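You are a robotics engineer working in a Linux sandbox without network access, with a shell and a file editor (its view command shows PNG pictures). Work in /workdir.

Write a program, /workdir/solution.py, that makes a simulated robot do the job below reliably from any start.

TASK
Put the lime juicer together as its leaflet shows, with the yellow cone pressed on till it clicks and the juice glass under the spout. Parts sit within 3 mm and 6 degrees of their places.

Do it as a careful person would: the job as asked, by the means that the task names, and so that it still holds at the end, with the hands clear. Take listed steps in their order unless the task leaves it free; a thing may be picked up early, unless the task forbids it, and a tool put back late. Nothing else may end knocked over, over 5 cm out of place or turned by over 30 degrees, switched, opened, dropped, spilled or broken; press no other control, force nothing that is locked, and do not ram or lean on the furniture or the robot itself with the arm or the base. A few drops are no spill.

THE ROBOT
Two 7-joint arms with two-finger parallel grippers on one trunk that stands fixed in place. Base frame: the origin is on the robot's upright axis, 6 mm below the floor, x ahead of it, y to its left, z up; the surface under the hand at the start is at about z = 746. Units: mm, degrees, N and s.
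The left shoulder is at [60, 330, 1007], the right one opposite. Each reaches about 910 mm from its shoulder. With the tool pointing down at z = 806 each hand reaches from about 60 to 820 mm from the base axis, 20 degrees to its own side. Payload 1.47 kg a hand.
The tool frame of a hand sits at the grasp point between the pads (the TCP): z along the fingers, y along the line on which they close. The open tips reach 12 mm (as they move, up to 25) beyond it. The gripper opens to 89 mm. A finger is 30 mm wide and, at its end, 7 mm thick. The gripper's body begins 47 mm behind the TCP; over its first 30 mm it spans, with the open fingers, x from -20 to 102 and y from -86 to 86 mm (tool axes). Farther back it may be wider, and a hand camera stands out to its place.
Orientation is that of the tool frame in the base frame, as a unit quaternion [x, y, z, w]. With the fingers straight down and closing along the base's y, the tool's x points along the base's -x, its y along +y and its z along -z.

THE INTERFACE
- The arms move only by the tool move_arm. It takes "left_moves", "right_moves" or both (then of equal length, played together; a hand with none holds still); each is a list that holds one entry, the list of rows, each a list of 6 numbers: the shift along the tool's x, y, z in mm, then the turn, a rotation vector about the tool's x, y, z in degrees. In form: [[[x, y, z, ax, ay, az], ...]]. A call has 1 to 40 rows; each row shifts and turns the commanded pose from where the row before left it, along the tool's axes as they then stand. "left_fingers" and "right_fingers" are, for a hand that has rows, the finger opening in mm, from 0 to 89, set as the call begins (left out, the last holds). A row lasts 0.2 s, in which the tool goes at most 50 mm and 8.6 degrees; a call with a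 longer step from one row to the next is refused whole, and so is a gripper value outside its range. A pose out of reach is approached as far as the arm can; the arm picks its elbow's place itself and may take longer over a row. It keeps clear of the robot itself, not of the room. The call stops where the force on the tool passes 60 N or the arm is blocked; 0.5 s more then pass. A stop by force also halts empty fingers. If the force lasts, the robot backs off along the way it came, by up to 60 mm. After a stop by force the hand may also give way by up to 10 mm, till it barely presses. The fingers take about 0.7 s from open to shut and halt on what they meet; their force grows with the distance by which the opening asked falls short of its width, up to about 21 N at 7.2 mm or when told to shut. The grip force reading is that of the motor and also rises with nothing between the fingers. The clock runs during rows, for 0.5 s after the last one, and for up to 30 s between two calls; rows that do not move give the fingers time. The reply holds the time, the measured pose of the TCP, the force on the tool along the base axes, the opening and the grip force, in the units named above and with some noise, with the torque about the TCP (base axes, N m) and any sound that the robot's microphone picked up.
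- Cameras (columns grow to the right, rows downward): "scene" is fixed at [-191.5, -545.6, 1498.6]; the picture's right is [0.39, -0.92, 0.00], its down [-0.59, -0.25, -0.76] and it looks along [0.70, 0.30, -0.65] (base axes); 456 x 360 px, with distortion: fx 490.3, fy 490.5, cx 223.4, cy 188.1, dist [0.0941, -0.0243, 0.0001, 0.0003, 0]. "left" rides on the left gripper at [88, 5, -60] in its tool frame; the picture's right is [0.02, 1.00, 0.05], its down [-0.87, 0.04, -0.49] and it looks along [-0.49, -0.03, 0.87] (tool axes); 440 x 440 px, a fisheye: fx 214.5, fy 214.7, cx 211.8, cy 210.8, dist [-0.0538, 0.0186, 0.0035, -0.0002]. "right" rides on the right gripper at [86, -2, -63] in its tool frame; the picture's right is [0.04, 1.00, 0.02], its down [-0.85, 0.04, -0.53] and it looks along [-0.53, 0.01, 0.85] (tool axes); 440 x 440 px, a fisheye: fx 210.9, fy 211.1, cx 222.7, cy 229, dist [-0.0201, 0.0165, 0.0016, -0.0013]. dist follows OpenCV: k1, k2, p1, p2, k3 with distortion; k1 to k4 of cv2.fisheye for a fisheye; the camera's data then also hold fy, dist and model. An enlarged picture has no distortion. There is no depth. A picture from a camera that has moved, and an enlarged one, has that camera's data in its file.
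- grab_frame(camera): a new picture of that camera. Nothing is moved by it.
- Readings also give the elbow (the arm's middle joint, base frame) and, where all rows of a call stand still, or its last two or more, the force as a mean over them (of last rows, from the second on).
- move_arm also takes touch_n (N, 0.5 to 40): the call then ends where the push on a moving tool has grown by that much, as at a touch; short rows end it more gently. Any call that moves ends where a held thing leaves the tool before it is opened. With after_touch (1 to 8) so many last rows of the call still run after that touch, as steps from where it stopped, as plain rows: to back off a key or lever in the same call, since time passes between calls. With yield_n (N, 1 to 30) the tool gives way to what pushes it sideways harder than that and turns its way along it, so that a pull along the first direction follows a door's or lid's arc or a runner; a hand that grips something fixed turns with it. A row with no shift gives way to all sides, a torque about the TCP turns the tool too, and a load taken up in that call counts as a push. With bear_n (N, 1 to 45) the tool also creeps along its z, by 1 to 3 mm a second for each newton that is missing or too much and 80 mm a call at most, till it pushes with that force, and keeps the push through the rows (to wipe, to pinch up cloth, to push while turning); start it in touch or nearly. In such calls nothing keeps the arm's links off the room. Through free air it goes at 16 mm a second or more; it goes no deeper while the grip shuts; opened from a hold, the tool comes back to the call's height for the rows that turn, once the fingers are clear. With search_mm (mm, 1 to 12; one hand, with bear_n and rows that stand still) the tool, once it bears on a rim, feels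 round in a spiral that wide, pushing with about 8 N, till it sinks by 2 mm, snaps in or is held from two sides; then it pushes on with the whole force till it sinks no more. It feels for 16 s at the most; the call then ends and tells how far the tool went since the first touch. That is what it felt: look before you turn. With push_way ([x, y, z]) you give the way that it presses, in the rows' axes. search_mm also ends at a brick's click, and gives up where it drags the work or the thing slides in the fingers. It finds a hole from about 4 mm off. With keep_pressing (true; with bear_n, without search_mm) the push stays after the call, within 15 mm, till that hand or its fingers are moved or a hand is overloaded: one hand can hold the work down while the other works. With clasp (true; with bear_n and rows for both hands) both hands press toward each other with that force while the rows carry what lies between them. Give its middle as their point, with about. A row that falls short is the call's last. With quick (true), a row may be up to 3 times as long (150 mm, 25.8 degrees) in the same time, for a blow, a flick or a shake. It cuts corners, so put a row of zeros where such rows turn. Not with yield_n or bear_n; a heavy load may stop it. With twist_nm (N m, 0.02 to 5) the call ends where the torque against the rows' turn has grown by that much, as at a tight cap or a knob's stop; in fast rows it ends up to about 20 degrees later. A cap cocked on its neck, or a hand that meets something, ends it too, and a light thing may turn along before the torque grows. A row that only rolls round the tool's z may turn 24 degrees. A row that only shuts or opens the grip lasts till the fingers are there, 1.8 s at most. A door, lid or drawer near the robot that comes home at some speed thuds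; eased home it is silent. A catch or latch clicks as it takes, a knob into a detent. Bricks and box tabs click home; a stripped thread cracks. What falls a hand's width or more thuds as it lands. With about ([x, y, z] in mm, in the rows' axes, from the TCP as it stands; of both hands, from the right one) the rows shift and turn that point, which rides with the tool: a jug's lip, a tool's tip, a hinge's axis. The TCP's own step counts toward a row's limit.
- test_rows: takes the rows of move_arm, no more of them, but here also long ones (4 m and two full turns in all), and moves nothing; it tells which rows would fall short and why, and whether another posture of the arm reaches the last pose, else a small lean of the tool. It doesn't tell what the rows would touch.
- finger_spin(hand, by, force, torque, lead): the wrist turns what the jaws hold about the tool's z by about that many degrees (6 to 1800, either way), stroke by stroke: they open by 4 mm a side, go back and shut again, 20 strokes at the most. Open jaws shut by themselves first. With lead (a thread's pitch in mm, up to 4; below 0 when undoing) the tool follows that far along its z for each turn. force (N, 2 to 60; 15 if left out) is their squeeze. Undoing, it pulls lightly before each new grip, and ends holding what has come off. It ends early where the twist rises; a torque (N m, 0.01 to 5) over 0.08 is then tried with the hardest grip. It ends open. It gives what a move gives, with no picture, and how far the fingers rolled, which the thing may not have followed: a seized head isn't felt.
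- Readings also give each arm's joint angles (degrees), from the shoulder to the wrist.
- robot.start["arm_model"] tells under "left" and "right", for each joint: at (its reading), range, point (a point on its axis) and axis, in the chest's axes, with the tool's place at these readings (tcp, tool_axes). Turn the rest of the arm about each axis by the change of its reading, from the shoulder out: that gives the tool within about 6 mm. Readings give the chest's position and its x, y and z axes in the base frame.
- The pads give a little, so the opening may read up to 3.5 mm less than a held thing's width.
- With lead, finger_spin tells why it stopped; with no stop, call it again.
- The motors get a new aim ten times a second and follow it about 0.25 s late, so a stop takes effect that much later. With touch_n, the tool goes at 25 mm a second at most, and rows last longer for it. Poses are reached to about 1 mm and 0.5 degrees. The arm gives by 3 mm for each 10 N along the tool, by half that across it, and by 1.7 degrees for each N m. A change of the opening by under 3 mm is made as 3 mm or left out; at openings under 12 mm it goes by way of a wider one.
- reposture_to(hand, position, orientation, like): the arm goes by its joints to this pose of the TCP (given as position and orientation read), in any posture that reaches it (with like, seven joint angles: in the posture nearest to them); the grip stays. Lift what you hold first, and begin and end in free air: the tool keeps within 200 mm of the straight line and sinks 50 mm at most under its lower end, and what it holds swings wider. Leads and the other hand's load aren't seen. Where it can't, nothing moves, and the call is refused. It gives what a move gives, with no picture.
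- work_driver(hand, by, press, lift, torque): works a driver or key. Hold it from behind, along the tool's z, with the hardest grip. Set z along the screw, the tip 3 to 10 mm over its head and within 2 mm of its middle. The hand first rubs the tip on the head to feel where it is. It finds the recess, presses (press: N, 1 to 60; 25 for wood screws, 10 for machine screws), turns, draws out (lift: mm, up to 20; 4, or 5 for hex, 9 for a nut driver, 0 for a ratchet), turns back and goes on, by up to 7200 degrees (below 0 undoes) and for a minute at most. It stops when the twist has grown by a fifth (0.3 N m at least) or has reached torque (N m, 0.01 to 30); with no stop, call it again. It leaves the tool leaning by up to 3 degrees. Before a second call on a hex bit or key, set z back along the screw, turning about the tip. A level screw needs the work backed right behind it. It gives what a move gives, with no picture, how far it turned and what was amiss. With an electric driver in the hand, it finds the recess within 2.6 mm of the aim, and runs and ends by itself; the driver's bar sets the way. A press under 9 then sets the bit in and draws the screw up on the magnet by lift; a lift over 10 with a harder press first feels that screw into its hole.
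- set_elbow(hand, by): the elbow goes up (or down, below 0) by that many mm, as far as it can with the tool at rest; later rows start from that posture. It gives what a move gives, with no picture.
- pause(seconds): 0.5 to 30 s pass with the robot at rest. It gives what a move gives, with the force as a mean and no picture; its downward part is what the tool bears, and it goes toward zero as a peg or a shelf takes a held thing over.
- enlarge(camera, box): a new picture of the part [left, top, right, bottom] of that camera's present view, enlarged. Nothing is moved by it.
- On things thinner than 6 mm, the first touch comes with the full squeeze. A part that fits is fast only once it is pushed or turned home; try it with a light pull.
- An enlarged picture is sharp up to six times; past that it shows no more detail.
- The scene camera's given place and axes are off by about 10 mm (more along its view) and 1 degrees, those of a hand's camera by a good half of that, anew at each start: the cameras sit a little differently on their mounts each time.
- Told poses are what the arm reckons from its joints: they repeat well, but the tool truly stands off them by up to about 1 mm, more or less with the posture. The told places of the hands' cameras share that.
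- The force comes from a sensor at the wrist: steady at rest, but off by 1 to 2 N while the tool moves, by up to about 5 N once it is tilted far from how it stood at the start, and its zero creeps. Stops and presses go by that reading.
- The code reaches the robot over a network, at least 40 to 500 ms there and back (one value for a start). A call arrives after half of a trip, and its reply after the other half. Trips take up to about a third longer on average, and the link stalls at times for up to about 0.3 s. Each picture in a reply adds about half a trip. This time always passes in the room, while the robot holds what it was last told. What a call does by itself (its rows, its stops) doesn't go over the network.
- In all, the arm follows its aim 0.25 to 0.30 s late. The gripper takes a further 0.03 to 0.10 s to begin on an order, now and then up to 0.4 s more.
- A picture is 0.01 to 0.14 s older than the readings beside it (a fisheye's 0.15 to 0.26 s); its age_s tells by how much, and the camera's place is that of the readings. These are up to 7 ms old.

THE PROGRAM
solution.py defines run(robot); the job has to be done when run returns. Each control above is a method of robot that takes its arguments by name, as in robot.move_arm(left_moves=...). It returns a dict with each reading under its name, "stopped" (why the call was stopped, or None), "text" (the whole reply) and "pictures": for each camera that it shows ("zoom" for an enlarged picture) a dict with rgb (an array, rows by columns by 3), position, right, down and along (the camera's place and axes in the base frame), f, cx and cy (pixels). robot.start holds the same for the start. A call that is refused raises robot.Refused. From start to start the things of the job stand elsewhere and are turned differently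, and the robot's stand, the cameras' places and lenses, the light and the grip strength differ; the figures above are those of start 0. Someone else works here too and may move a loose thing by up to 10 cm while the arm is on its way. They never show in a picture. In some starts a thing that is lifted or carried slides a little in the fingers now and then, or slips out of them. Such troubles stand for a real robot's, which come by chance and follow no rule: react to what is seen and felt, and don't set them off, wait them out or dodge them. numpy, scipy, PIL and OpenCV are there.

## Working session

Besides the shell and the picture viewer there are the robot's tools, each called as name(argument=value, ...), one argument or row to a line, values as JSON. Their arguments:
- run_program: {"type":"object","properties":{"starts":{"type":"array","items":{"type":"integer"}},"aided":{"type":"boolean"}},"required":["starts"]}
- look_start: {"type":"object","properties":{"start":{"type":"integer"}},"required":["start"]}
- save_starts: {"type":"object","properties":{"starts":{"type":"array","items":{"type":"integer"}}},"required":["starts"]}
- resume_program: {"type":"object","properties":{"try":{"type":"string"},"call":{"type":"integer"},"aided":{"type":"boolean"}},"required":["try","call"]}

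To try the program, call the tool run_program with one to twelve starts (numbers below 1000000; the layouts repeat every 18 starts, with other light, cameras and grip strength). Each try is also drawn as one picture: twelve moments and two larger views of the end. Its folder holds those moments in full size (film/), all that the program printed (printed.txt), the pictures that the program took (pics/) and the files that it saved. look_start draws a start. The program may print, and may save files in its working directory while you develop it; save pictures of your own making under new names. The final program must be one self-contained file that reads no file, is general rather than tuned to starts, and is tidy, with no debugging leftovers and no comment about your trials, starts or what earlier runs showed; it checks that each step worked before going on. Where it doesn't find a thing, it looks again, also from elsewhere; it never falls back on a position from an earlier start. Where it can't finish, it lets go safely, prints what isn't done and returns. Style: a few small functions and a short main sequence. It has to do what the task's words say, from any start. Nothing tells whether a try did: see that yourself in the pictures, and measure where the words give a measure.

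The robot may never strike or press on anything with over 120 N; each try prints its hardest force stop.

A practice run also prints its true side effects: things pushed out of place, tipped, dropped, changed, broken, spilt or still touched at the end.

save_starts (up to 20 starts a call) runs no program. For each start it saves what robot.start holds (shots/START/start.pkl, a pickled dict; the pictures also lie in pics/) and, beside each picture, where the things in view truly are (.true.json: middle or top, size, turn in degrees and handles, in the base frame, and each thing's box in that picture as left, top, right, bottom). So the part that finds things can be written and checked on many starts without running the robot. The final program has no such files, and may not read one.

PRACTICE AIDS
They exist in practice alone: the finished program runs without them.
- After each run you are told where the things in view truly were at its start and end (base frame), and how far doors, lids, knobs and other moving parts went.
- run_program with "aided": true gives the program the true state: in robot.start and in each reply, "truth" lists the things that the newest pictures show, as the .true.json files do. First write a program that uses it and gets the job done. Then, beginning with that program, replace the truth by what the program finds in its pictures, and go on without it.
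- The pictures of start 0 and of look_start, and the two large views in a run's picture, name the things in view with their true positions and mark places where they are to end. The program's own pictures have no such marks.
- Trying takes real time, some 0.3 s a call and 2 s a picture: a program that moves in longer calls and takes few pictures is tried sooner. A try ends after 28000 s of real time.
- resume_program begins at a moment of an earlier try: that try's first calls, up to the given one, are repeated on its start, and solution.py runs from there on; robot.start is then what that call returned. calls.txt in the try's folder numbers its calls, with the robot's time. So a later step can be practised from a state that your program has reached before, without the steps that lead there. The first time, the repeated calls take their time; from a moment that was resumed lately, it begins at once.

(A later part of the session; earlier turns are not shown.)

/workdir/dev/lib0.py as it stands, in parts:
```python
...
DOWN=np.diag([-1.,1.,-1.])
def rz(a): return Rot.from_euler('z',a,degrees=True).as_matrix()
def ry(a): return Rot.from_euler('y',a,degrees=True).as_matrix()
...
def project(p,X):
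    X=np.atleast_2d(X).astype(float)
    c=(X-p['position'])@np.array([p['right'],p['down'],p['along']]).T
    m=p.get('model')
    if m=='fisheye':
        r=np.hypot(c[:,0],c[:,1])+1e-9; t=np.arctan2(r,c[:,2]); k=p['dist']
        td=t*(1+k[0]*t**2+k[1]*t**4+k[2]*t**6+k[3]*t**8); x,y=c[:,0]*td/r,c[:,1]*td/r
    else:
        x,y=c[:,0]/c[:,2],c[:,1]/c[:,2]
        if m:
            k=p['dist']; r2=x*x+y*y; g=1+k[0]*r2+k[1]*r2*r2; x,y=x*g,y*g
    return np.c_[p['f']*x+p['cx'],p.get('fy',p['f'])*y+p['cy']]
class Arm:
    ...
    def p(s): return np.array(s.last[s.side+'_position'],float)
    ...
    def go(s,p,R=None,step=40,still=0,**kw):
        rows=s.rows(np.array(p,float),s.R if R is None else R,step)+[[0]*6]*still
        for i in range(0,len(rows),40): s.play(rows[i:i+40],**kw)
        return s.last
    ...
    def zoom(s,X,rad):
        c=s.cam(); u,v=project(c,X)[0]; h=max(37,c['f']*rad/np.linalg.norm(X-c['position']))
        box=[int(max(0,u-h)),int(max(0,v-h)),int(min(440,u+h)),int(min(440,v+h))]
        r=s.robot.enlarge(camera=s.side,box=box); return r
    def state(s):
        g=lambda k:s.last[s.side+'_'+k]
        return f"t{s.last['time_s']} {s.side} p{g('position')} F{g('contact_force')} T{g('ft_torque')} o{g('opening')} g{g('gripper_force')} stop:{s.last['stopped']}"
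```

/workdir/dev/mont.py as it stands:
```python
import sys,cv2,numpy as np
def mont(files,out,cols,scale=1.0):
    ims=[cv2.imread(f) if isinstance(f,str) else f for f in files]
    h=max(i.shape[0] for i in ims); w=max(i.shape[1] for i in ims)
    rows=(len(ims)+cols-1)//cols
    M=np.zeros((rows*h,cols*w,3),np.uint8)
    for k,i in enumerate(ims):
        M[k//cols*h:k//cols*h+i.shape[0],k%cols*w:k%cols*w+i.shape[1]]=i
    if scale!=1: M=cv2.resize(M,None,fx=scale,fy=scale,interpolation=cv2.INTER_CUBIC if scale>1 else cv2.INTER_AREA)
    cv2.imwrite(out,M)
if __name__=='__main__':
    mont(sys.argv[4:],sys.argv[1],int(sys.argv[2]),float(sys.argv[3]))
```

View /workdir/pics/m.png

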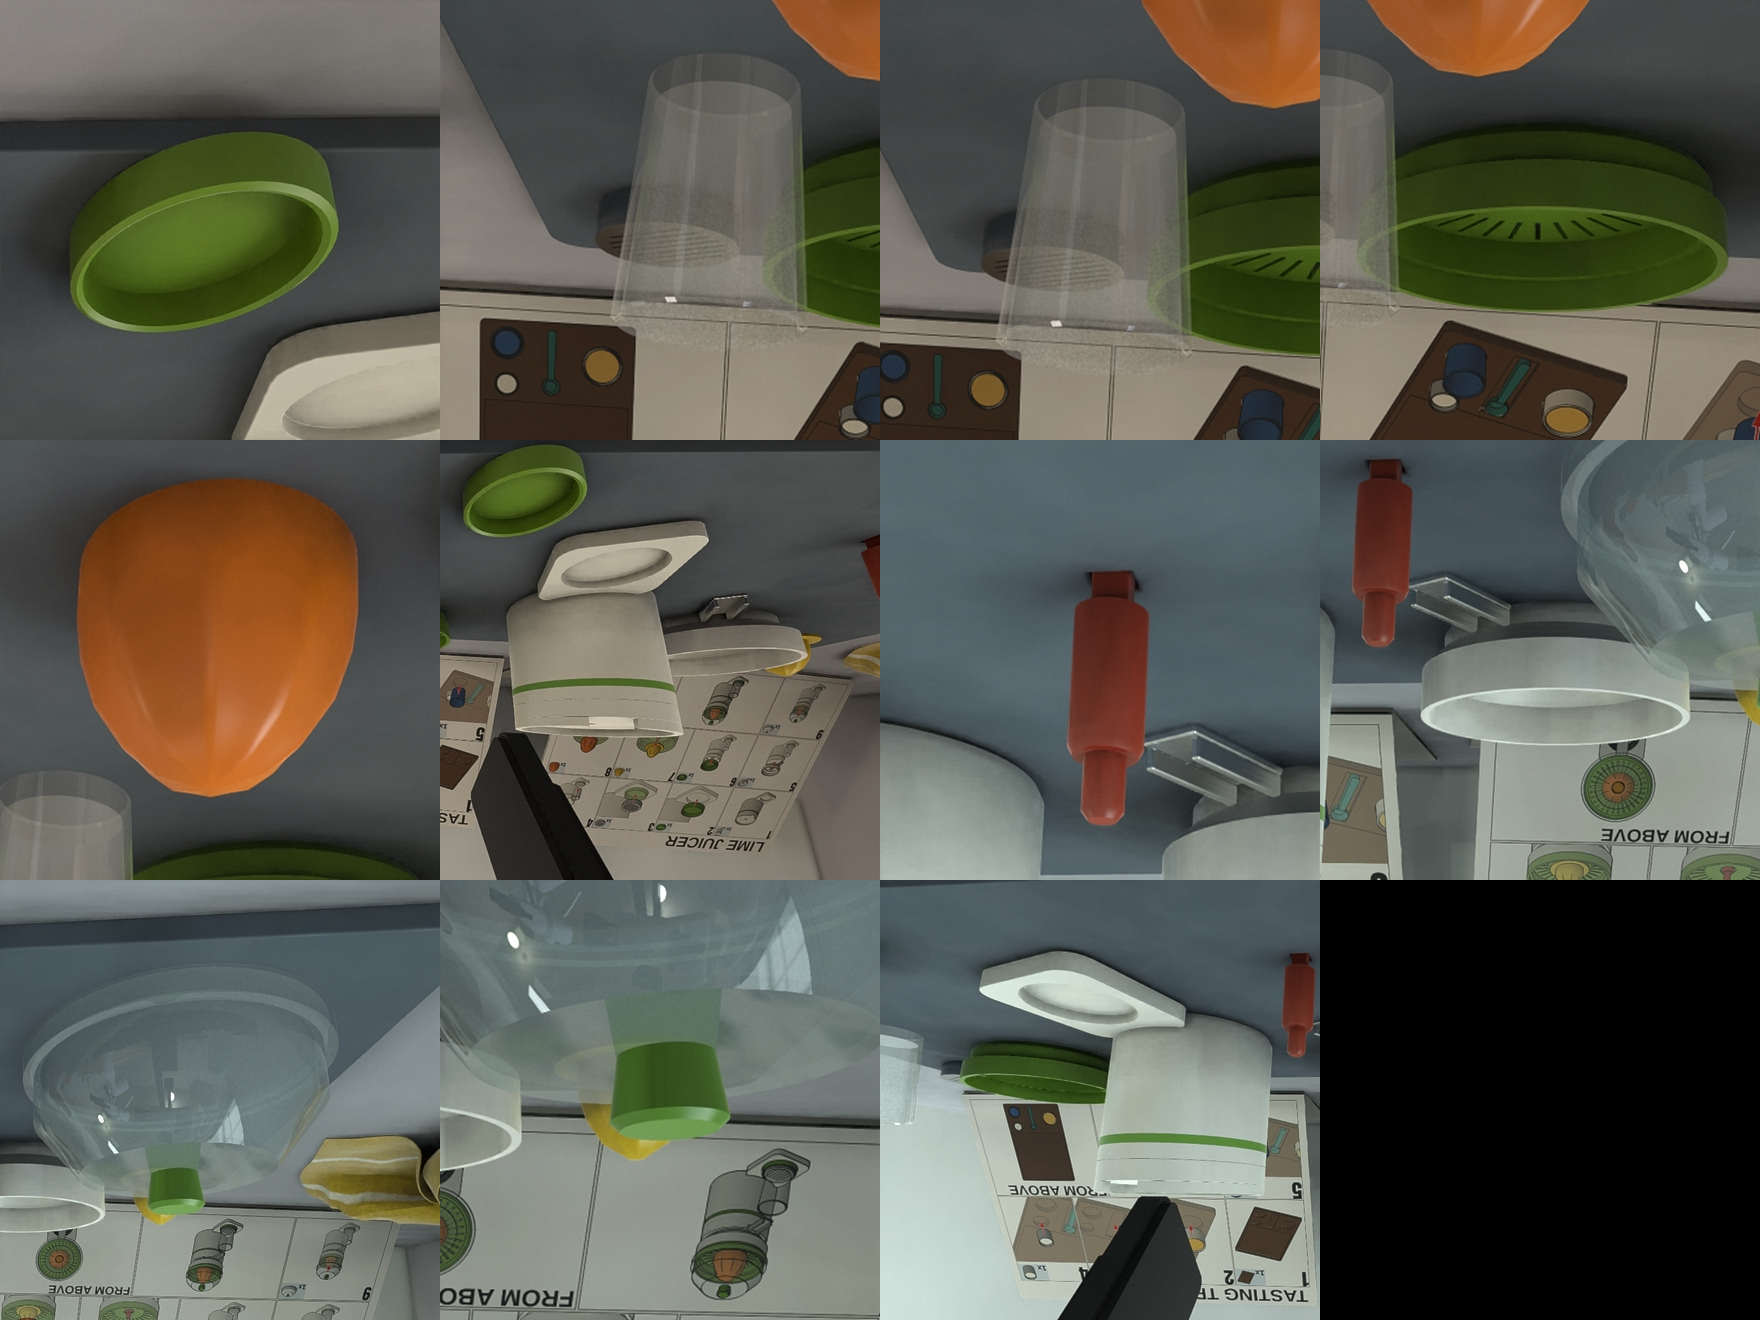

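View /workdir/runs/003_start4/film.png

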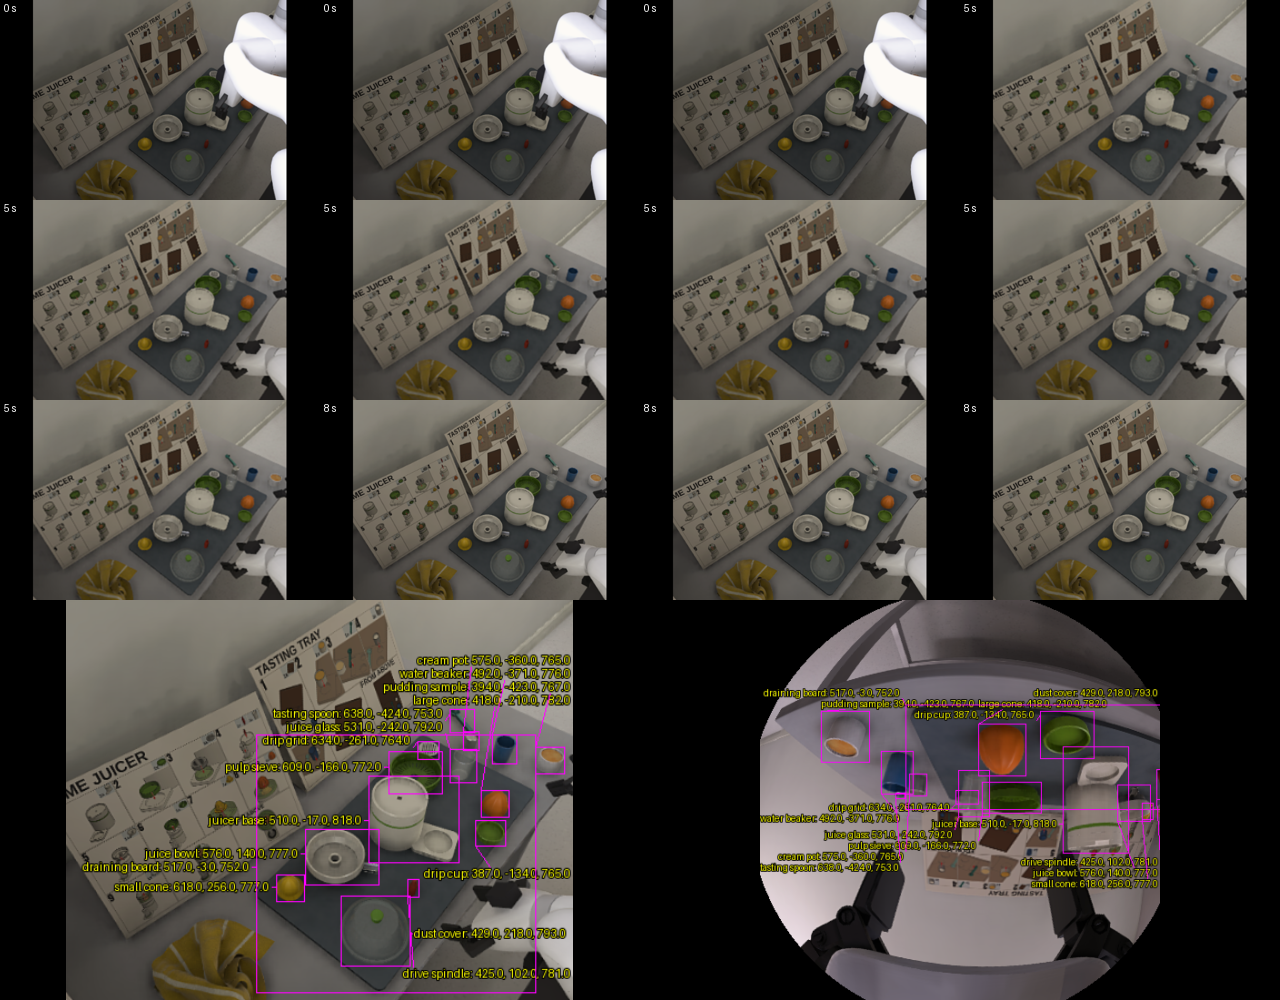

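```bash
cd /workdir; python3 -c "
import pickle
for s in range(18):
    d=pickle.load(open(f'shots/{s}/start.pkl','rb'))
    f=lambda k:[int(x) for x in d[k]]
    print(s,f('left_joint angles'),f('left_elbow'),f('right_joint angles'),f('right_elbow'), d['pictures']['left']['rgb'].shape[:2],d['pictures']['left']['f'],d['pictures']['right']['f'])
"
cat dev/lib0.py - > solution.py <<'E'
def run(robot):
    T={t['name']:t for t in robot.start['truth']}
    L,R=Arm(robot,'left'),Arm(robot,'right')
    def over(a,X,rad,h=230,off=(-20,0),yaw=0):
        X=np.array(X,float); Rr=rz(yaw)@DOWN
        a.go(X+[off[0],off[1],h]-Rr@a.cp,Rr,still=2); print(a.state())
        a.zoom(X,rad)
    b=T['juicer base']; u=rz(b['yaw'])@[0,1,0]; c=np.array(b['centre'])
    L.go([350,300,1100],DOWN)
    for n in ['drip cup','large cone','juice glass','drip grid','pulp sieve']:
        over(R,T[n]['centre'],max(T[n]['size'])*.6)
    R.go([350,-330,1100],DOWN)
    over(L,c+39*u+[0,0,60],70)
    L.zoom(c+39*u+[0,0,50],20)
    over(L,c-57*u+[0,0,-50],60,h=260,off=(-60,0))
    for n in ['drive spindle','juice bowl','small cone','dust cover']:
        over(L,T[n]['centre'],max(T[n]['size'])*.6)
E
```

```text
0 [42, 3, 4, 82, 0, 93, -132] [110, 279, 1296] [-81, -24, 46, 110, 17, 86, 141] [84, -237, 1289] (440, 440) 214.5 210.9
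1 [51, -18, -13, 108, -4, 89, -141] [41, 374, 1301] [90, -43, -49, 117, -31, 93, -131] [101, -504, 1243] (440, 440) 232.6 228.4
2 [52, -20, -14, 113, -5, 86, -141] [36, 382, 1299] [64, -29, -37, 125, -17, 79, -145] [42, -440, 1282] (440, 440) 229.4 208.9
3 [39, 4, 9, 97, 0, 77, -130] [111, 276, 1294] [-61, -41, 22, 118, 14, 100, 138] [2, -180, 1258] (440, 440) 230.7 223.4
4 [52, -22, -15, 116, -6, 85, -141] [31, 390, 1296] [64, -29, -36, 122, -17, 82, -145] [42, -440, 1283] (440, 440) 223.9 220.3
5 [64, -27, -24, 111, -10, 92, -138] [41, 420, 1289] [65, -18, -35, 113, -10, 81, -146] [65, -392, 1298] (440, 440) 229.8 217.3
6 [65, -27, -26, 121, -11, 84, -137] [41, 425, 1288] [93, -35, -53, 114, -27, 88, -132] [111, -470, 1263] (440, 440) 217.1 219.1
7 [68, -37, -37, 117, -21, 94, -143] [36, 478, 1263] [61, -25, -22, 114, -9, 89, -139] [38, -410, 1293] (440, 440) 225.8 233.0
8 [71, -26, -41, 120, -17, 80, -143] [62, 433, 1285] [65, -25, -37, 123, -15, 78, -145] [52, -425, 1289] (440, 440) 240.1 228.8
9 [54, -12, -25, 114, -5, 76, -149] [70, 355, 1303] [89, -43, -48, 117, -30, 93, -132] [99, -505, 1245] (440, 440) 220.4 232.4
10 [71, -29, -39, 118, -18, 86, -143] [55, 446, 1281] [61, -29, -23, 120, -11, 86, -138] [28, -431, 1284] (440, 440) 209.0 211.6
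11 [93, -35, -50, 108, -27, 95, -133] [110, 472, 1264] [64, -11, -33, 111, -6, 78, -147] [79, -356, 1303] (440, 440) 228.3 231.4
12 [18, 13, 20, 82, -4, 85, -141] [163, 276, 1281] [-70, -19, 46, 119, 14, 74, 150] [75, -256, 1294] (440, 440) 220.6 219.8
13 [37, -11, 1, 106, 0, 84, -141] [54, 333, 1305] [-59, -30, 39, 126, 19, 79, 152] [30, -213, 1279] (440, 440) 235.8 224.2
14 [92, -37, -49, 110, -27, 95, -133] [107, 480, 1259] [58, -22, -20, 109, -7, 91, -140] [40, -397, 1295] (440, 440) 222.2 214.9
15 [45, -9, -4, 106, 0, 82, -139] [66, 329, 1305] [-64, -18, 43, 114, 12, 79, 155] [69, -263, 1297] (440, 440) 230.2 222.8
16 [31, -3, 0, 108, 0, 74, -148] [90, 311, 1302] [63, -35, -35, 122, -19, 87, -145] [29, -463, 1270] (440, 440) 224.2 212.1
17 [43, -12, -5, 102, -1, 90, -141] [54, 341, 1304] [80, -46, -58, 120, -37, 88, -146] [70, -527, 1230] (440, 440) 209.9 224.9
```

run_program(
  starts=[4],
  aided=true,
)

```text
start 4: the program ran to its end; ended at 31 s after 25 calls; force stops 0; side effects: none; picture: runs/004_start4/film.png
truly, at the start (base frame, mm): juicer base middle [510.0, -17.0, 818.0], turned -71.0 degrees; drip cup middle [387.0, -134.0, 765.0], turned -66.0 degrees; drip grid middle [634.0, -261.0, 764.0], turned 118.0 degrees; juice glass middle [531.0, -242.0, 792.0], turned -137.0 degrees; drive spindle middle [425.0, 102.0, 781.0], turned 89.0 degrees; juice bowl middle [576.0, 140.0, 777.0], turned -59.0 degrees; pulp sieve middle [609.0, -166.0, 772.0], turned -50.0 degrees; large cone middle [418.0, -210.0, 782.0], turned -150.0 degrees; dust cover middle [429.0, 218.0, 793.0], turned -16.0 degrees; small cone middle [618.0, 256.0, 777.0], turned 32.0 degrees; water beaker middle [492.0, -371.0, 776.0], turned -104.0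 degrees; pudding sample middle [394.0, -423.0, 767.0], turned -131.0 degrees; cream pot middle [575.0, -360.0, 765.0], turned -47.0 degrees; draining board middle [517.0, -3.0, 752.0], turned -88.0 degrees; tasting spoon middle [638.0, -424.0, 753.0], turned -116.0 degrees
truly, at the end (base frame, mm): juicer base middle [510.0, -17.0, 818.0], turned -71.0 degrees; drip cup middle [387.0, -134.0, 765.0], turned -66.0 degrees; drip grid middle [634.0, -261.0, 764.0], turned 118.0 degrees; juice glass middle [531.0, -242.0, 792.0], turned -137.0 degrees; drive spindle middle [425.0, 102.0, 781.0], turned 89.0 degrees; juice bowl middle [576.0, 140.0, 777.0], turned -59.0 degrees; pulp sieve middle [609.0, -166.0, 772.0], turned -50.0 degrees; large cone middle [418.0, -210.0, 782.0], turned -150.0 degrees; dust cover middle [429.0, 218.0, 793.0], turned -16.0 degrees; small cone middle [618.0, 256.0, 777.0], turned 32.0 degrees; draining board middle [517.0, -3.0, 752.0], turned -88.0 degrees; napkin middle [575.0, 483.0, 767.0], its own corners [[577.0, 552.0, 748.0], [484.0, 456.0, 751.0], [562.0, 356.0, 748.0], [661.0, 564.0, 750.0]], 29% lying open; pudding sample middle [394.0, -423.0, 767.0], turned -131.0 degrees; water beaker middle [492.0, -371.0, 776.0], turned -104.0 degrees; juicer leaflet middle [843.0, 307.0, 887.0], turned -99.0 degrees; cream pot middle [575.0, -360.0, 765.0], turned -47.0 degrees
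t3.8 right p[461.4, -134.0, 933.0] F[0.0, -0.3, -0.1] T[0.04, 0.01, 0.0] o88.7 g0.0 stop:None
t5.8 right p[492.5, -209.7, 951.0] F[0.2, 0.0, 0.0] T[0.0, 0.03, 0.0] o88.7 g0.1 stop:None
t7.9 right p[605.3, -241.5, 959.9] F[0.1, -0.2, -0.2] T[0.02, 0.01, 0.0] o88.7 g0.0 stop:None
t9.9 right p[708.1, -260.4, 933.0] F[0.0, -0.1, -0.1] T[0.01, -0.01, 0.0] o88.7 g0.1 stop:None
t11.9 right p[682.6, -165.6, 940.5] F[0.2, -0.1, -0.1] T[0.01, 0.03, 0.0] o88.7 g0.0 stop:None
t19.2 left p[613.1, -5.5, 1045.6] F[-0.1, 0.3, 0.0] T[-0.04, -0.01, 0.0] o88.7 g0.0 stop:None
t21.8 left p[481.9, -36.2, 966.1] F[0.0, 0.2, -0.1] T[-0.03, 0.01, -0.01] o88.7 g0.0 stop:None
t24.1 left p[490.7, 101.5, 949.2] F[0.0, 0.1, 0.1] T[0.01, -0.01, -0.01] o88.7 g0.2 stop:None
t26.4 left p[642.5, 139.8, 944.7] F[0.1, 0.0, -0.2] T[0.0, 0.02, 0.0] o88.7 g0.0 stop:None
t28.6 left p[684.1, 255.5, 945.8] F[0.0, 0.2, -0.1] T[-0.02, 0.0, 0.01] o88.7 g0.1 stop:None
t31.0 left p[494.8, 216.6, 959.8] F[-0.1, 0.3, 0.3] T[-0.04, -0.01, 0.01] o88.7 g0.0 stop:None
```

```bash
cd /workdir; python3 dev/mont.py pics/m.png 4 1 $(ls runs/004_start4/pics/*zoom*.png)
```

```text
(no output)
```

View /workdir/pics/m.png

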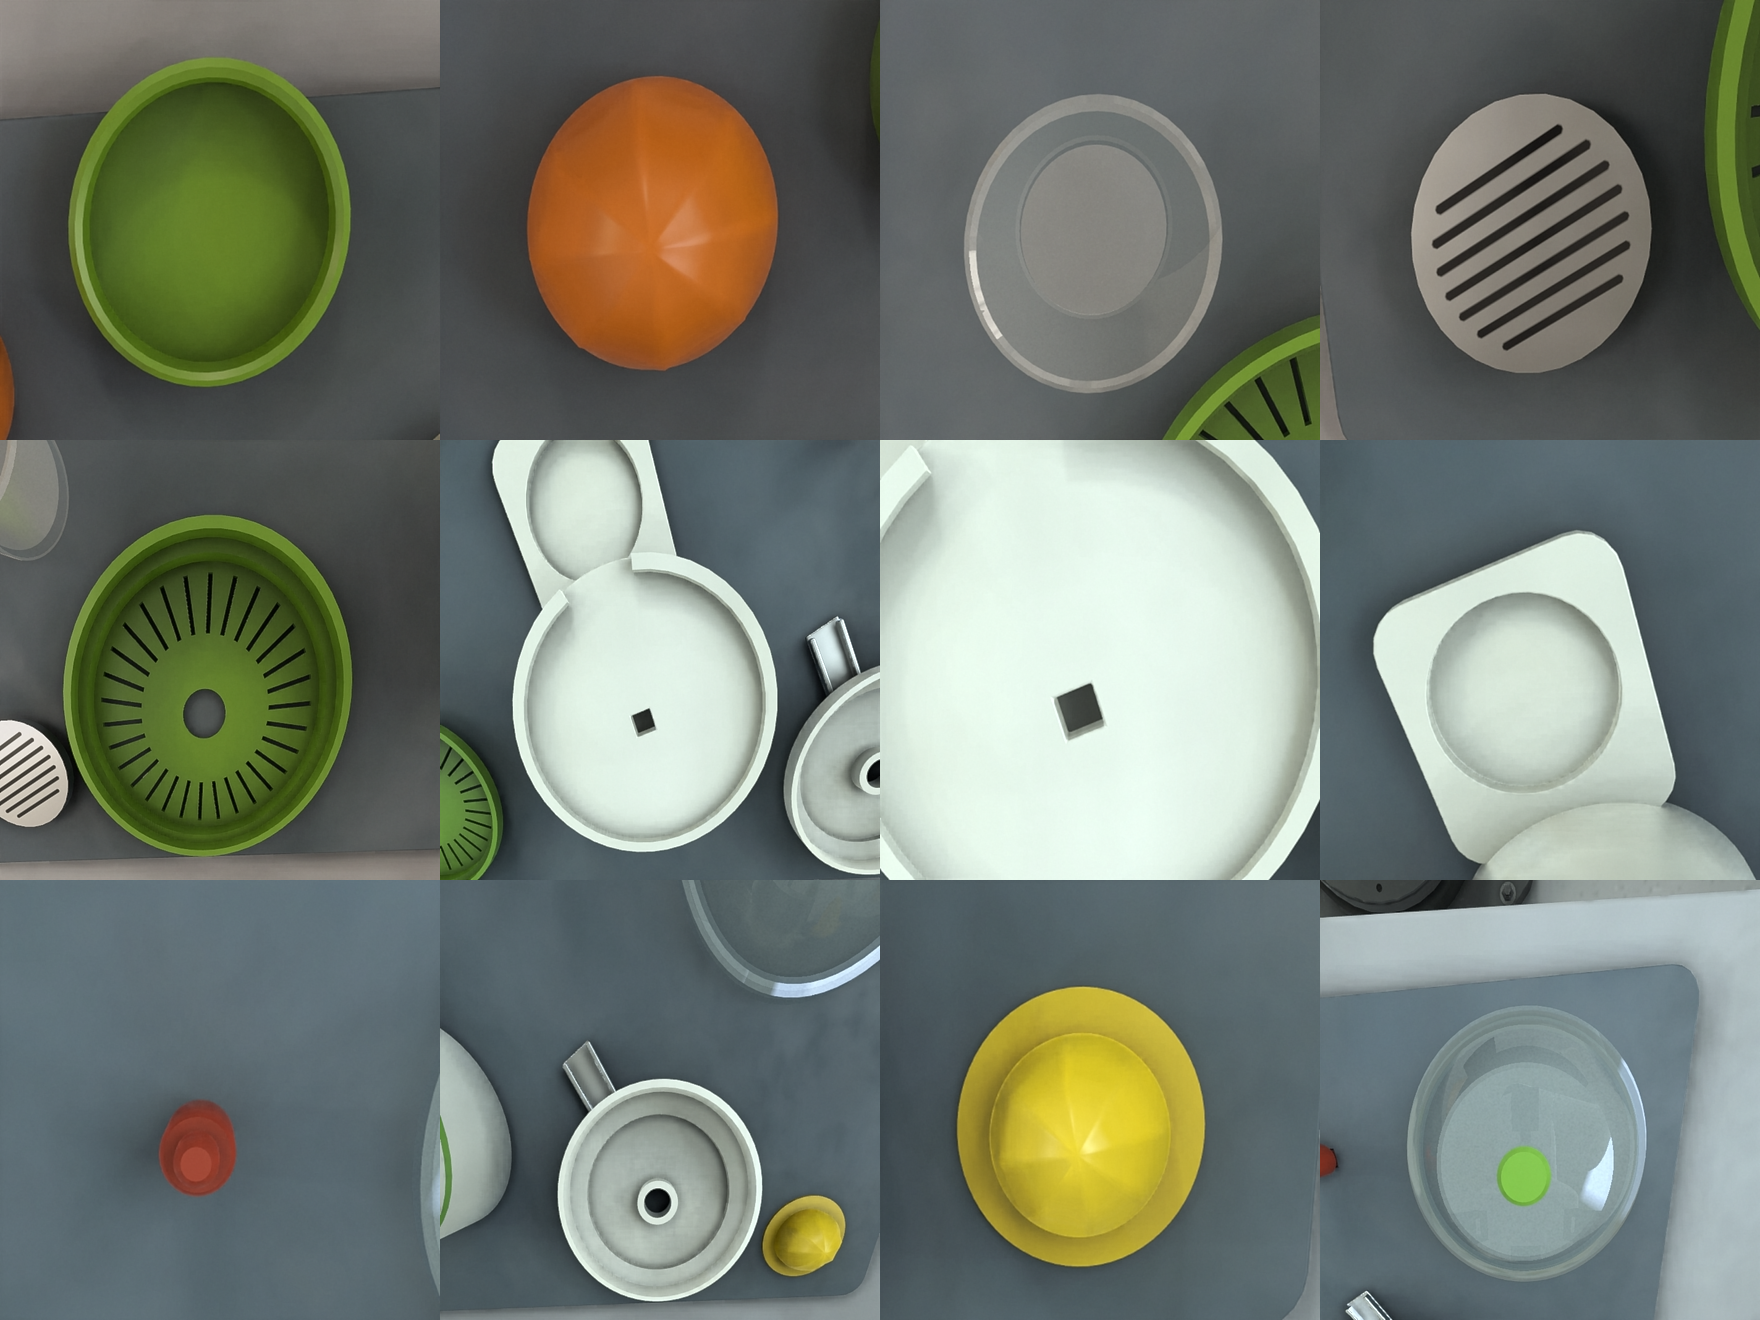

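```bash
cd /workdir; cat >> dev/lib0.py <<'E'
def wrap(a,n=360): return (a+n/2)%n-n/2
def tool(heading,lean=0): return rz(heading)@np.diag([1.,-1,-1])@ry(lean)
def heading(R): return np.degrees(np.arctan2(R[0,1],-R[1,1]))
class Arm2(Arm):
    def az(s,p): return np.degrees(np.arctan2(p[1]-(330 if s.side=='left' else -330),p[0]-60))
    def rows(s,p,R,step=40,turn=8):
        p0,R0=s.p,s.R
        j7=s.last[s.side+'_joint angles'][6]*(1 if s.side=='left' else -1)
        now=j7+wrap(heading(R0)-s.az(p0)-j7); goal=wrap(heading(R)-s.az(p))
        if abs(goal)>165 and goal*now<0: goal+=360*np.sign(now)
        spin=goal+s.az(p)-now-s.az(p0)
        w=Rot.from_matrix(R0.T@rz(-spin)@R).as_rotvec(degrees=True)
        n=int(max(1,np.ceil(np.linalg.norm(p-p0)/step),np.ceil((np.linalg.norm(w)+abs(spin))/turn)))
        Rs=[rz(spin*k/n)@R0@Rot.from_rotvec(w*k/n,degrees=True).as_matrix() for k in range(n+1)]
        return [[float(v) for v in np.r_[a.T@(p-p0)/n,Rot.from_matrix(a.T@b).as_rotvec(degrees=True)]] for a,b in zip(Rs,Rs[1:])]
    def js(s): return f"{s.side} {np.round(s.p)} h{heading(s.R):.0f} j{[int(x) for x in s.last[s.side+'_joint angles']]} e{[int(x) for x in s.last[s.side+'_elbow']]} {s.last['stopped'] or ''} {[v for k,v in s.last.items() if 'reach' in k] or ''}"
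E
cat dev/lib0.py - > solution.py <<'E'
def run(robot):
    T={t['name']:t for t in robot.start['truth']}
    L,R=Arm2(robot,'left'),Arm2(robot,'right')
    D=[]
    def shot(a,name,X,rad):
        r=a.zoom(np.array(X,float),rad); D.append(dict(name=name,side=a.side,pic=r['pictures']['zoom'],p=a.p,R=a.R,j=a.last[a.side+'_joint angles'],other=[(b.p,b.R) for b in (L,R)]))
    def view(a,name,X,rad,psi,h,back=30,lean=0):
        X=np.array(X,float); hd=a.az(X)+psi
        a.go(X+rz(hd)@[back,0,h],tool(hd,lean),still=2)
        if psi in(0,140): print(a.js())
        shot(a,name,X,rad)
    b=T['juicer base']; u=rz(b['yaw'])@[0,1,0]; c=np.array(b['centre'])
    L.go([330,330,1080],tool(-90))
    for n in ['drip cup','large cone','juice glass','drip grid','pulp sieve']:
        for psi in ((140,20,-100) if n in('drip cup','juice glass','pulp sieve') else (-100,20,140)):
            view(R,n,T[n]['centre'],max(T[n]['size'])*.65,psi,925-T[n]['centre'][2],back=10)
    top=c+39*u+[0,0,55]
    for a in (R,L):
        a.go([*a.p[:2],1000])
        for psi,h,lean in ((140,110,0),(50,200,0),(-40,110,-20),(-140,110,20),(-160,200,0))[::1 if a is R else -1]:
            view(a,'juicer base',top,85,psi,h,lean=lean,back=0 if abs(psi)<100 else 30)
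            if abs(psi)>100: shot(a,'juicer base',c-57*u+[0,0,-50],65)
        if a is R: a.go([330,-330,1080],tool(-90)); print(a.js())
    shot(L,'socket',top,10)
    for n in ['drive spindle','juice bowl','small cone','dust cover']:
        L.go([*T[n]['centre'][:2],960])
        for psi in ((140,20,-100) if n in('drive spindle','small cone') else (-100,20,140)):
            view(L,n,T[n]['centre'],max(T[n]['size'])*.65,psi,905-T[n]['centre'][2],back=10)
    L.go([420,220,1000]); L.go([450,120,1000],tool(180)); R.go([450,-230,1000],tool(-90,-30),still=2)
    shot(R,'grip',L.p+[0,0,60],130)
    L.go(L.p,tool(-90),fingers=59,still=2); shot(R,'grip',L.p+[0,0,30],100)
    L.go(L.p,fingers=16,still=4); shot(R,'grip',L.p+[0,0,30],100)
    pickle.dump(D,open('data.pkl','wb'))
E
```

```text
(no output)
```

run_program(
  starts=[4],
  aided=true,
)

```text
start 4: the program ran to its end; ended at 181 s after 97 calls; force stops 0; side effects: none; picture: runs/005_start4/film.png
truly, at the start (base frame, mm): juicer base middle [510.0, -17.0, 818.0], turned -71.0 degrees; drip cup middle [387.0, -134.0, 765.0], turned -66.0 degrees; drip grid middle [634.0, -261.0, 764.0], turned 118.0 degrees; juice glass middle [531.0, -242.0, 792.0], turned -137.0 degrees; drive spindle middle [425.0, 102.0, 781.0], turned 89.0 degrees; juice bowl middle [576.0, 140.0, 777.0], turned -59.0 degrees; pulp sieve middle [609.0, -166.0, 772.0], turned -50.0 degrees; large cone middle [418.0, -210.0, 782.0], turned -150.0 degrees; dust cover middle [429.0, 218.0, 793.0], turned -16.0 degrees; small cone middle [618.0, 256.0, 777.0], turned 32.0 degrees; water beaker middle [492.0, -371.0, 776.0], turned -104.0 degrees; pudding sample middle [394.0, -423.0, 767.0], turned -131.0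 degrees; cream pot middle [575.0, -360.0, 765.0], turned -47.0 degrees; draining board middle [517.0, -3.0, 752.0], turned -88.0 degrees; tasting spoon middle [638.0, -424.0, 753.0], turned -116.0 degrees
truly, at the end (base frame, mm): juicer base middle [510.0, -17.0, 818.0], turned -71.0 degrees; drip cup middle [387.0, -134.0, 765.0], turned -66.0 degrees; drip grid middle [634.0, -261.0, 764.0], turned 118.0 degrees; juice glass middle [531.0, -242.0, 792.0], turned -137.0 degrees; drive spindle middle [425.0, 102.0, 781.0], turned 89.0 degrees; juice bowl middle [576.0, 140.0, 777.0], turned -59.0 degrees; pulp sieve middle [609.0, -166.0, 772.0], turned -50.0 degrees; large cone middle [418.0, -210.0, 782.0], turned -150.0 degrees; dust cover middle [429.0, 218.0, 793.0], turned -16.0 degrees; small cone middle [618.0, 256.0, 777.0], turned 32.0 degrees; water beaker middle [492.0, -371.0, 776.0], turned -104.0 degrees; draining board middle [517.0, -3.0, 752.0], turned -88.0 degrees; cream pot middle [575.0, -360.0, 765.0], turned -47.0 degrees; pudding sample middle [394.0, -423.0, 767.0], turned -131.0 degrees; tasting spoon middle [638.0, -424.0, 753.0], turned -116.0 degrees
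right [ 377. -132.  925.] h171 j[67, -18, -33, 140, -12, 56, -129] e[66, -390, 1298]  
right [ 409. -207.  925.] h159 j[64, -22, -42, 140, -17, 57, -124] e[59, -412, 1293]  
right [ 522. -236.  924.] h150 j[64, 5, -54, 120, 5, 56, -143] e[123, -295, 1296]  
right [ 626. -256.  924.] h147 j[34, 24, -31, 96, 13, 63, -148] e[208, -262, 1256]  
right [ 600. -162.  925.] h157 j[42, 22, -29, 97, 12, 63, -147] e[192, -244, 1259]  
right [517.  -1. 983.] h174 j[61, 19, -30, 91, 10, 71, -144] e[151, -218, 1267]  
right [ 329. -329. 1080.] h-90 j[135, 49, -152, 132, 20, 93, 65] e[-57, -177, 1235]  
left [539.  25. 983.] h105 j[81, 32, -64, 89, 30, 77, 118] e[133, 161, 1241]  
left [422. 112. 905.] h108 j[132, 18, -104, 131, 21, 55, 122] e[44, 238, 1290]  
left [570. 148. 905.] h120 j[158, -23, -133, 105, -19, 59, 153] e[213, 349, 1262]  
left [612. 264. 905.] h133 j[151, -24, -138, 101, -18, 60, 151] e[216, 376, 1257]  
left [424. 226. 906.] h123 j[58, -17, -41, 140, -14, 53, 150] e[64, 388, 1299]
```

```bash
cd /workdir; ls runs/005_start4; python3 dev/mont.py pics/m.png 8 0.55 $(ls runs/005_start4/pics/*zoom*.png)
```

```text
calls.txt
data.pkl
film
film.png
pics
printed.txt
solution.py
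```

View /workdir/pics/m.png

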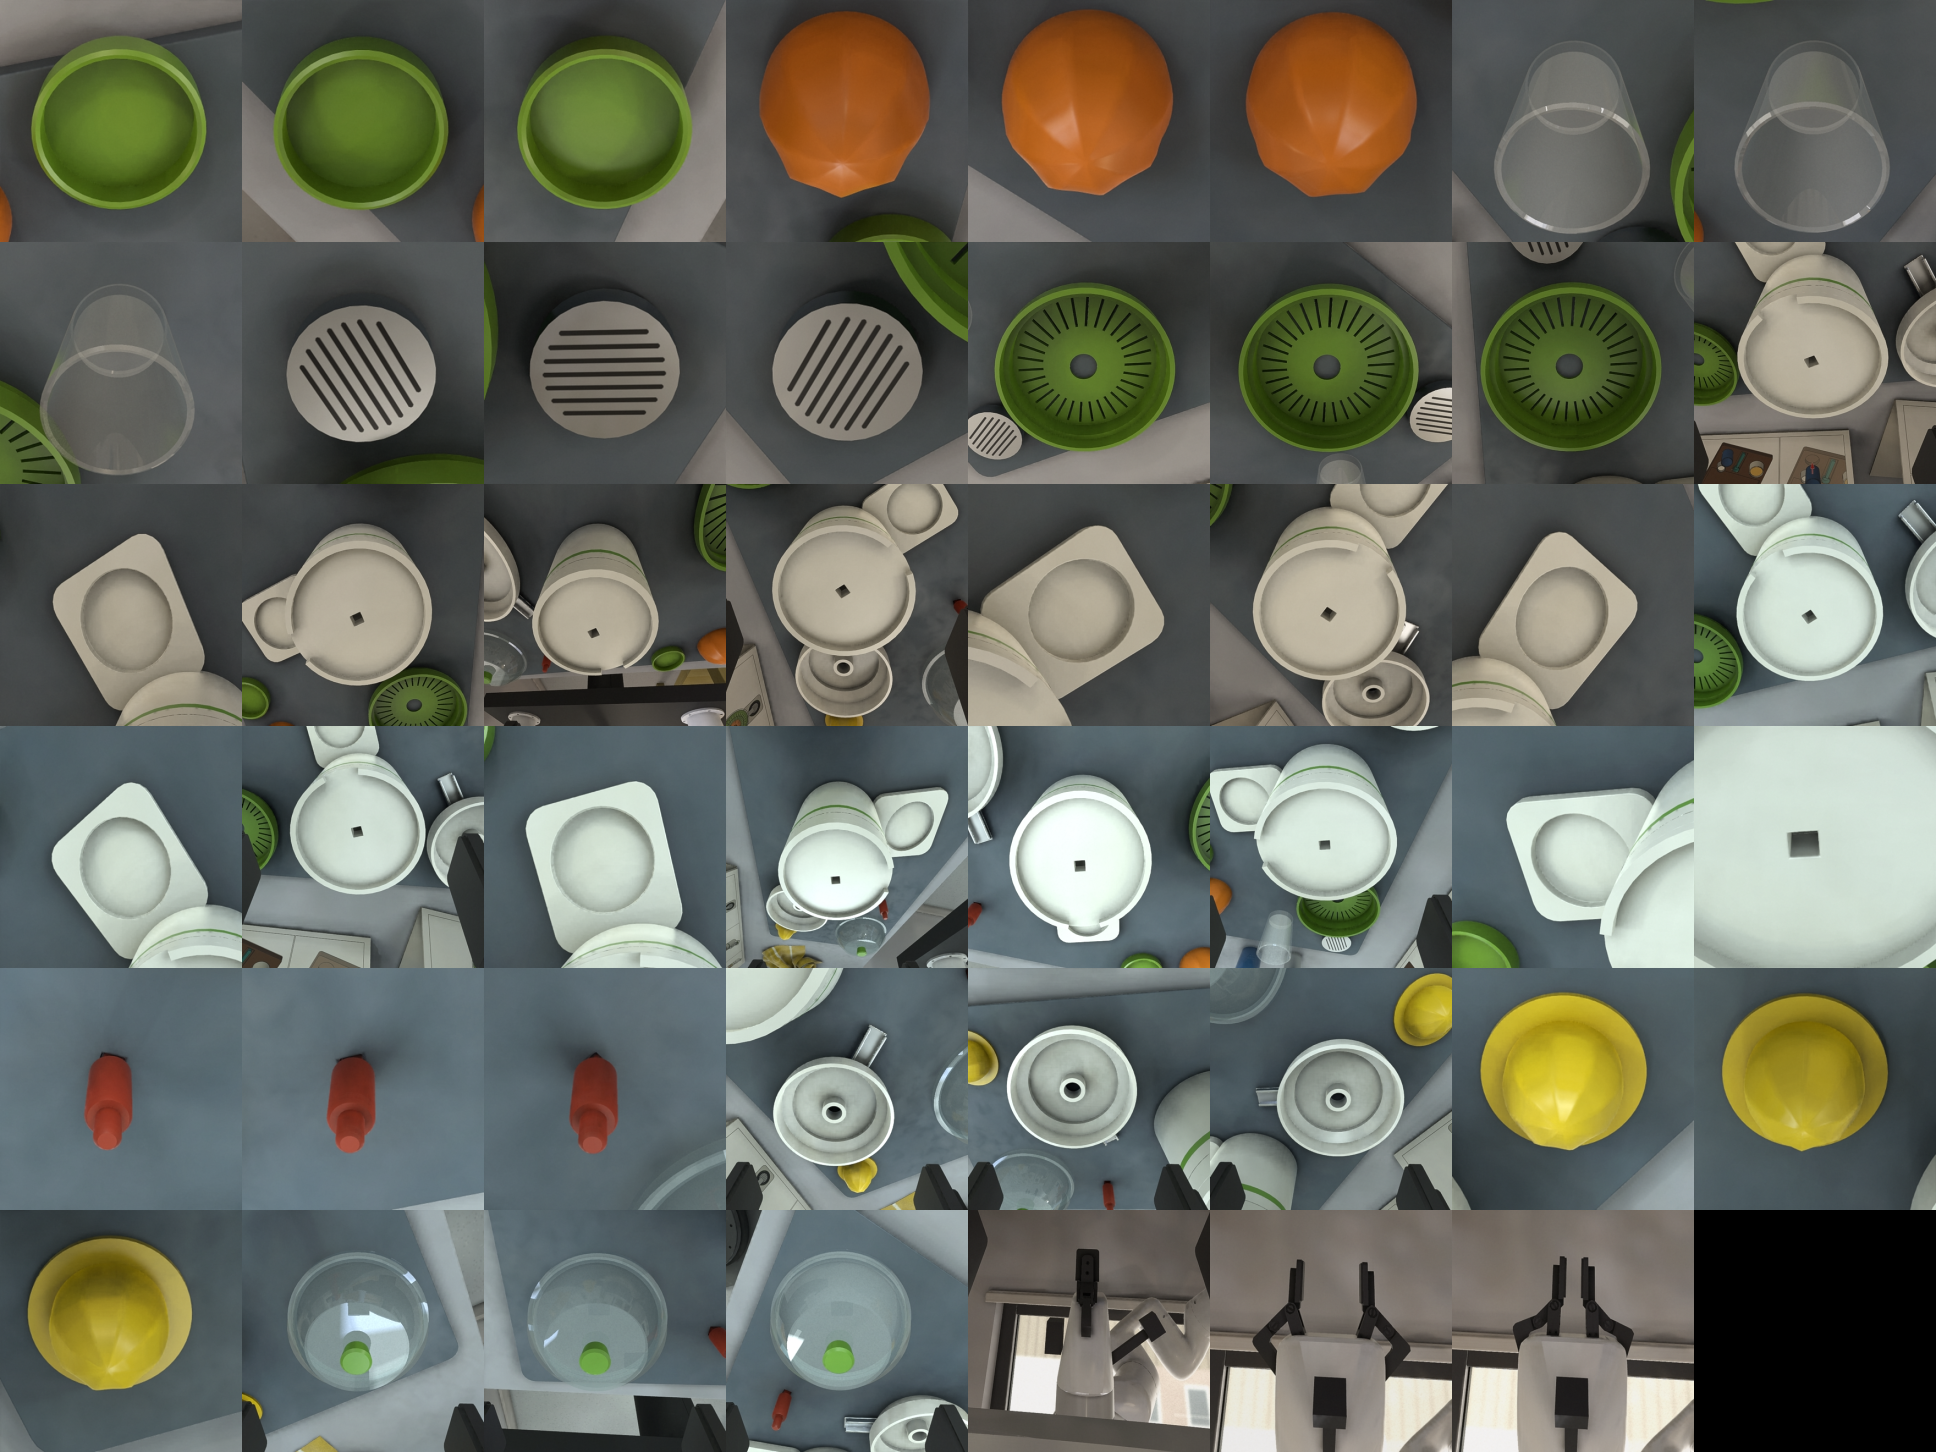

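```bash
cd /workdir; cat > dev/unwarp.py <<'E'
import sys; sys.path.insert(0,'/workdir/dev')
from lib0 import *
from mont import mont
def load(f):
    p=json.load(open(f.replace('.png','.json'))); p={k:(np.array(v) if isinstance(v,list) else v) for k,v in p.items()}
    p['rgb']=cv2.imread(f)[:,:,::-1]; return p
def unwarp(p,O,ex,ey,xr,yr,ppm,grid=10,gain=1):
    xs=np.arange(xr[0],xr[1],1/ppm); ys=np.arange(yr[1],yr[0],-1/ppm)
    X,Y=np.meshgrid(xs,ys); P=np.array(O)+X.reshape(-1,1)*ex+Y.reshape(-1,1)*ey
    uv=project(p,P).astype(np.float32).reshape(*X.shape,2)
    im=cv2.remap(np.ascontiguousarray(p['rgb'][:,:,::-1]),uv,None,cv2.INTER_CUBIC)
    im=np.clip(im*float(gain),0,255).astype(np.uint8); ov=im.copy()
    for x in range(int(np.ceil(xr[0]/grid))*grid,int(xr[1]),grid):
        c=int(round((x-xr[0])*ppm)); cv2.line(ov,(c,0),(c,im.shape[0]),(0,255,255),1); cv2.putText(im,str(x),(c+1,10),0,.33,(255,255,255)); cv2.putText(ov,str(x),(c+1,10),0,.33,(255,255,255))
    for y in range(int(np.ceil(yr[0]/grid))*grid,int(yr[1]),grid):
        c=int(round((yr[1]-y)*ppm)); cv2.line(ov,(0,c),(im.shape[1],c),(0,255,255),1); cv2.putText(im,str(y),(1,c-2),0,.33,(255,255,255)); cv2.putText(ov,str(y),(1,c-2),0,.33,(255,255,255))
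    return cv2.addWeighted(im,.75,ov,.25,0)
def side(p,O,xr,yr,ppm,**k):
    d=np.array(O)-p['position']; ex=np.cross(d,[0,0,1]); ex/=np.linalg.norm(ex)
    return unwarp(p,O,ex,np.array([0,0,1.]),xr,yr,ppm,**k)
if __name__=='__main__':
    D=pickle.load(open('runs/005_start4/data.pkl','rb'))
    ims=[side(d['pic'],d['other'][0][0],(-110,110),(-40,190),2.9,grid=20,gain=2) for d in D[-3:-1]]
    ims.append(side(D[-1]['pic'],D[-1]['other'][0][0],(-55,55),(-35,80),5.8,gain=3))
    f=lambda i:load(f'runs/003_start4/pics/{i:03d}_zoom.png')
    ims.append(side(f(9),[425,102,757.3],(-40,40),(-15,65),8,grid=5,gain=1.5))
    ims.append(side(f(7),[418,-210,757.3],(-40,40),(-20,60),8,grid=5,gain=1.3))
    ims.append(side(f(11),[429,218,757.3],(-80,80),(-50,110),4,gain=1.5))
    mont(ims,'pics/m.png',3)
E
ls runs/003_start4/pics | grep png | tr '\n' ' '; python3 dev/unwarp.py
```

```text
000_left.png 000_right.png 000_scene.png 003_zoom.png 004_zoom.png 005_zoom.png 007_zoom.png 008_zoom.png 009_zoom.png 010_zoom.png 011_zoom.png 012_zoom.png 013_zoom.png 014_zoom.png 
```

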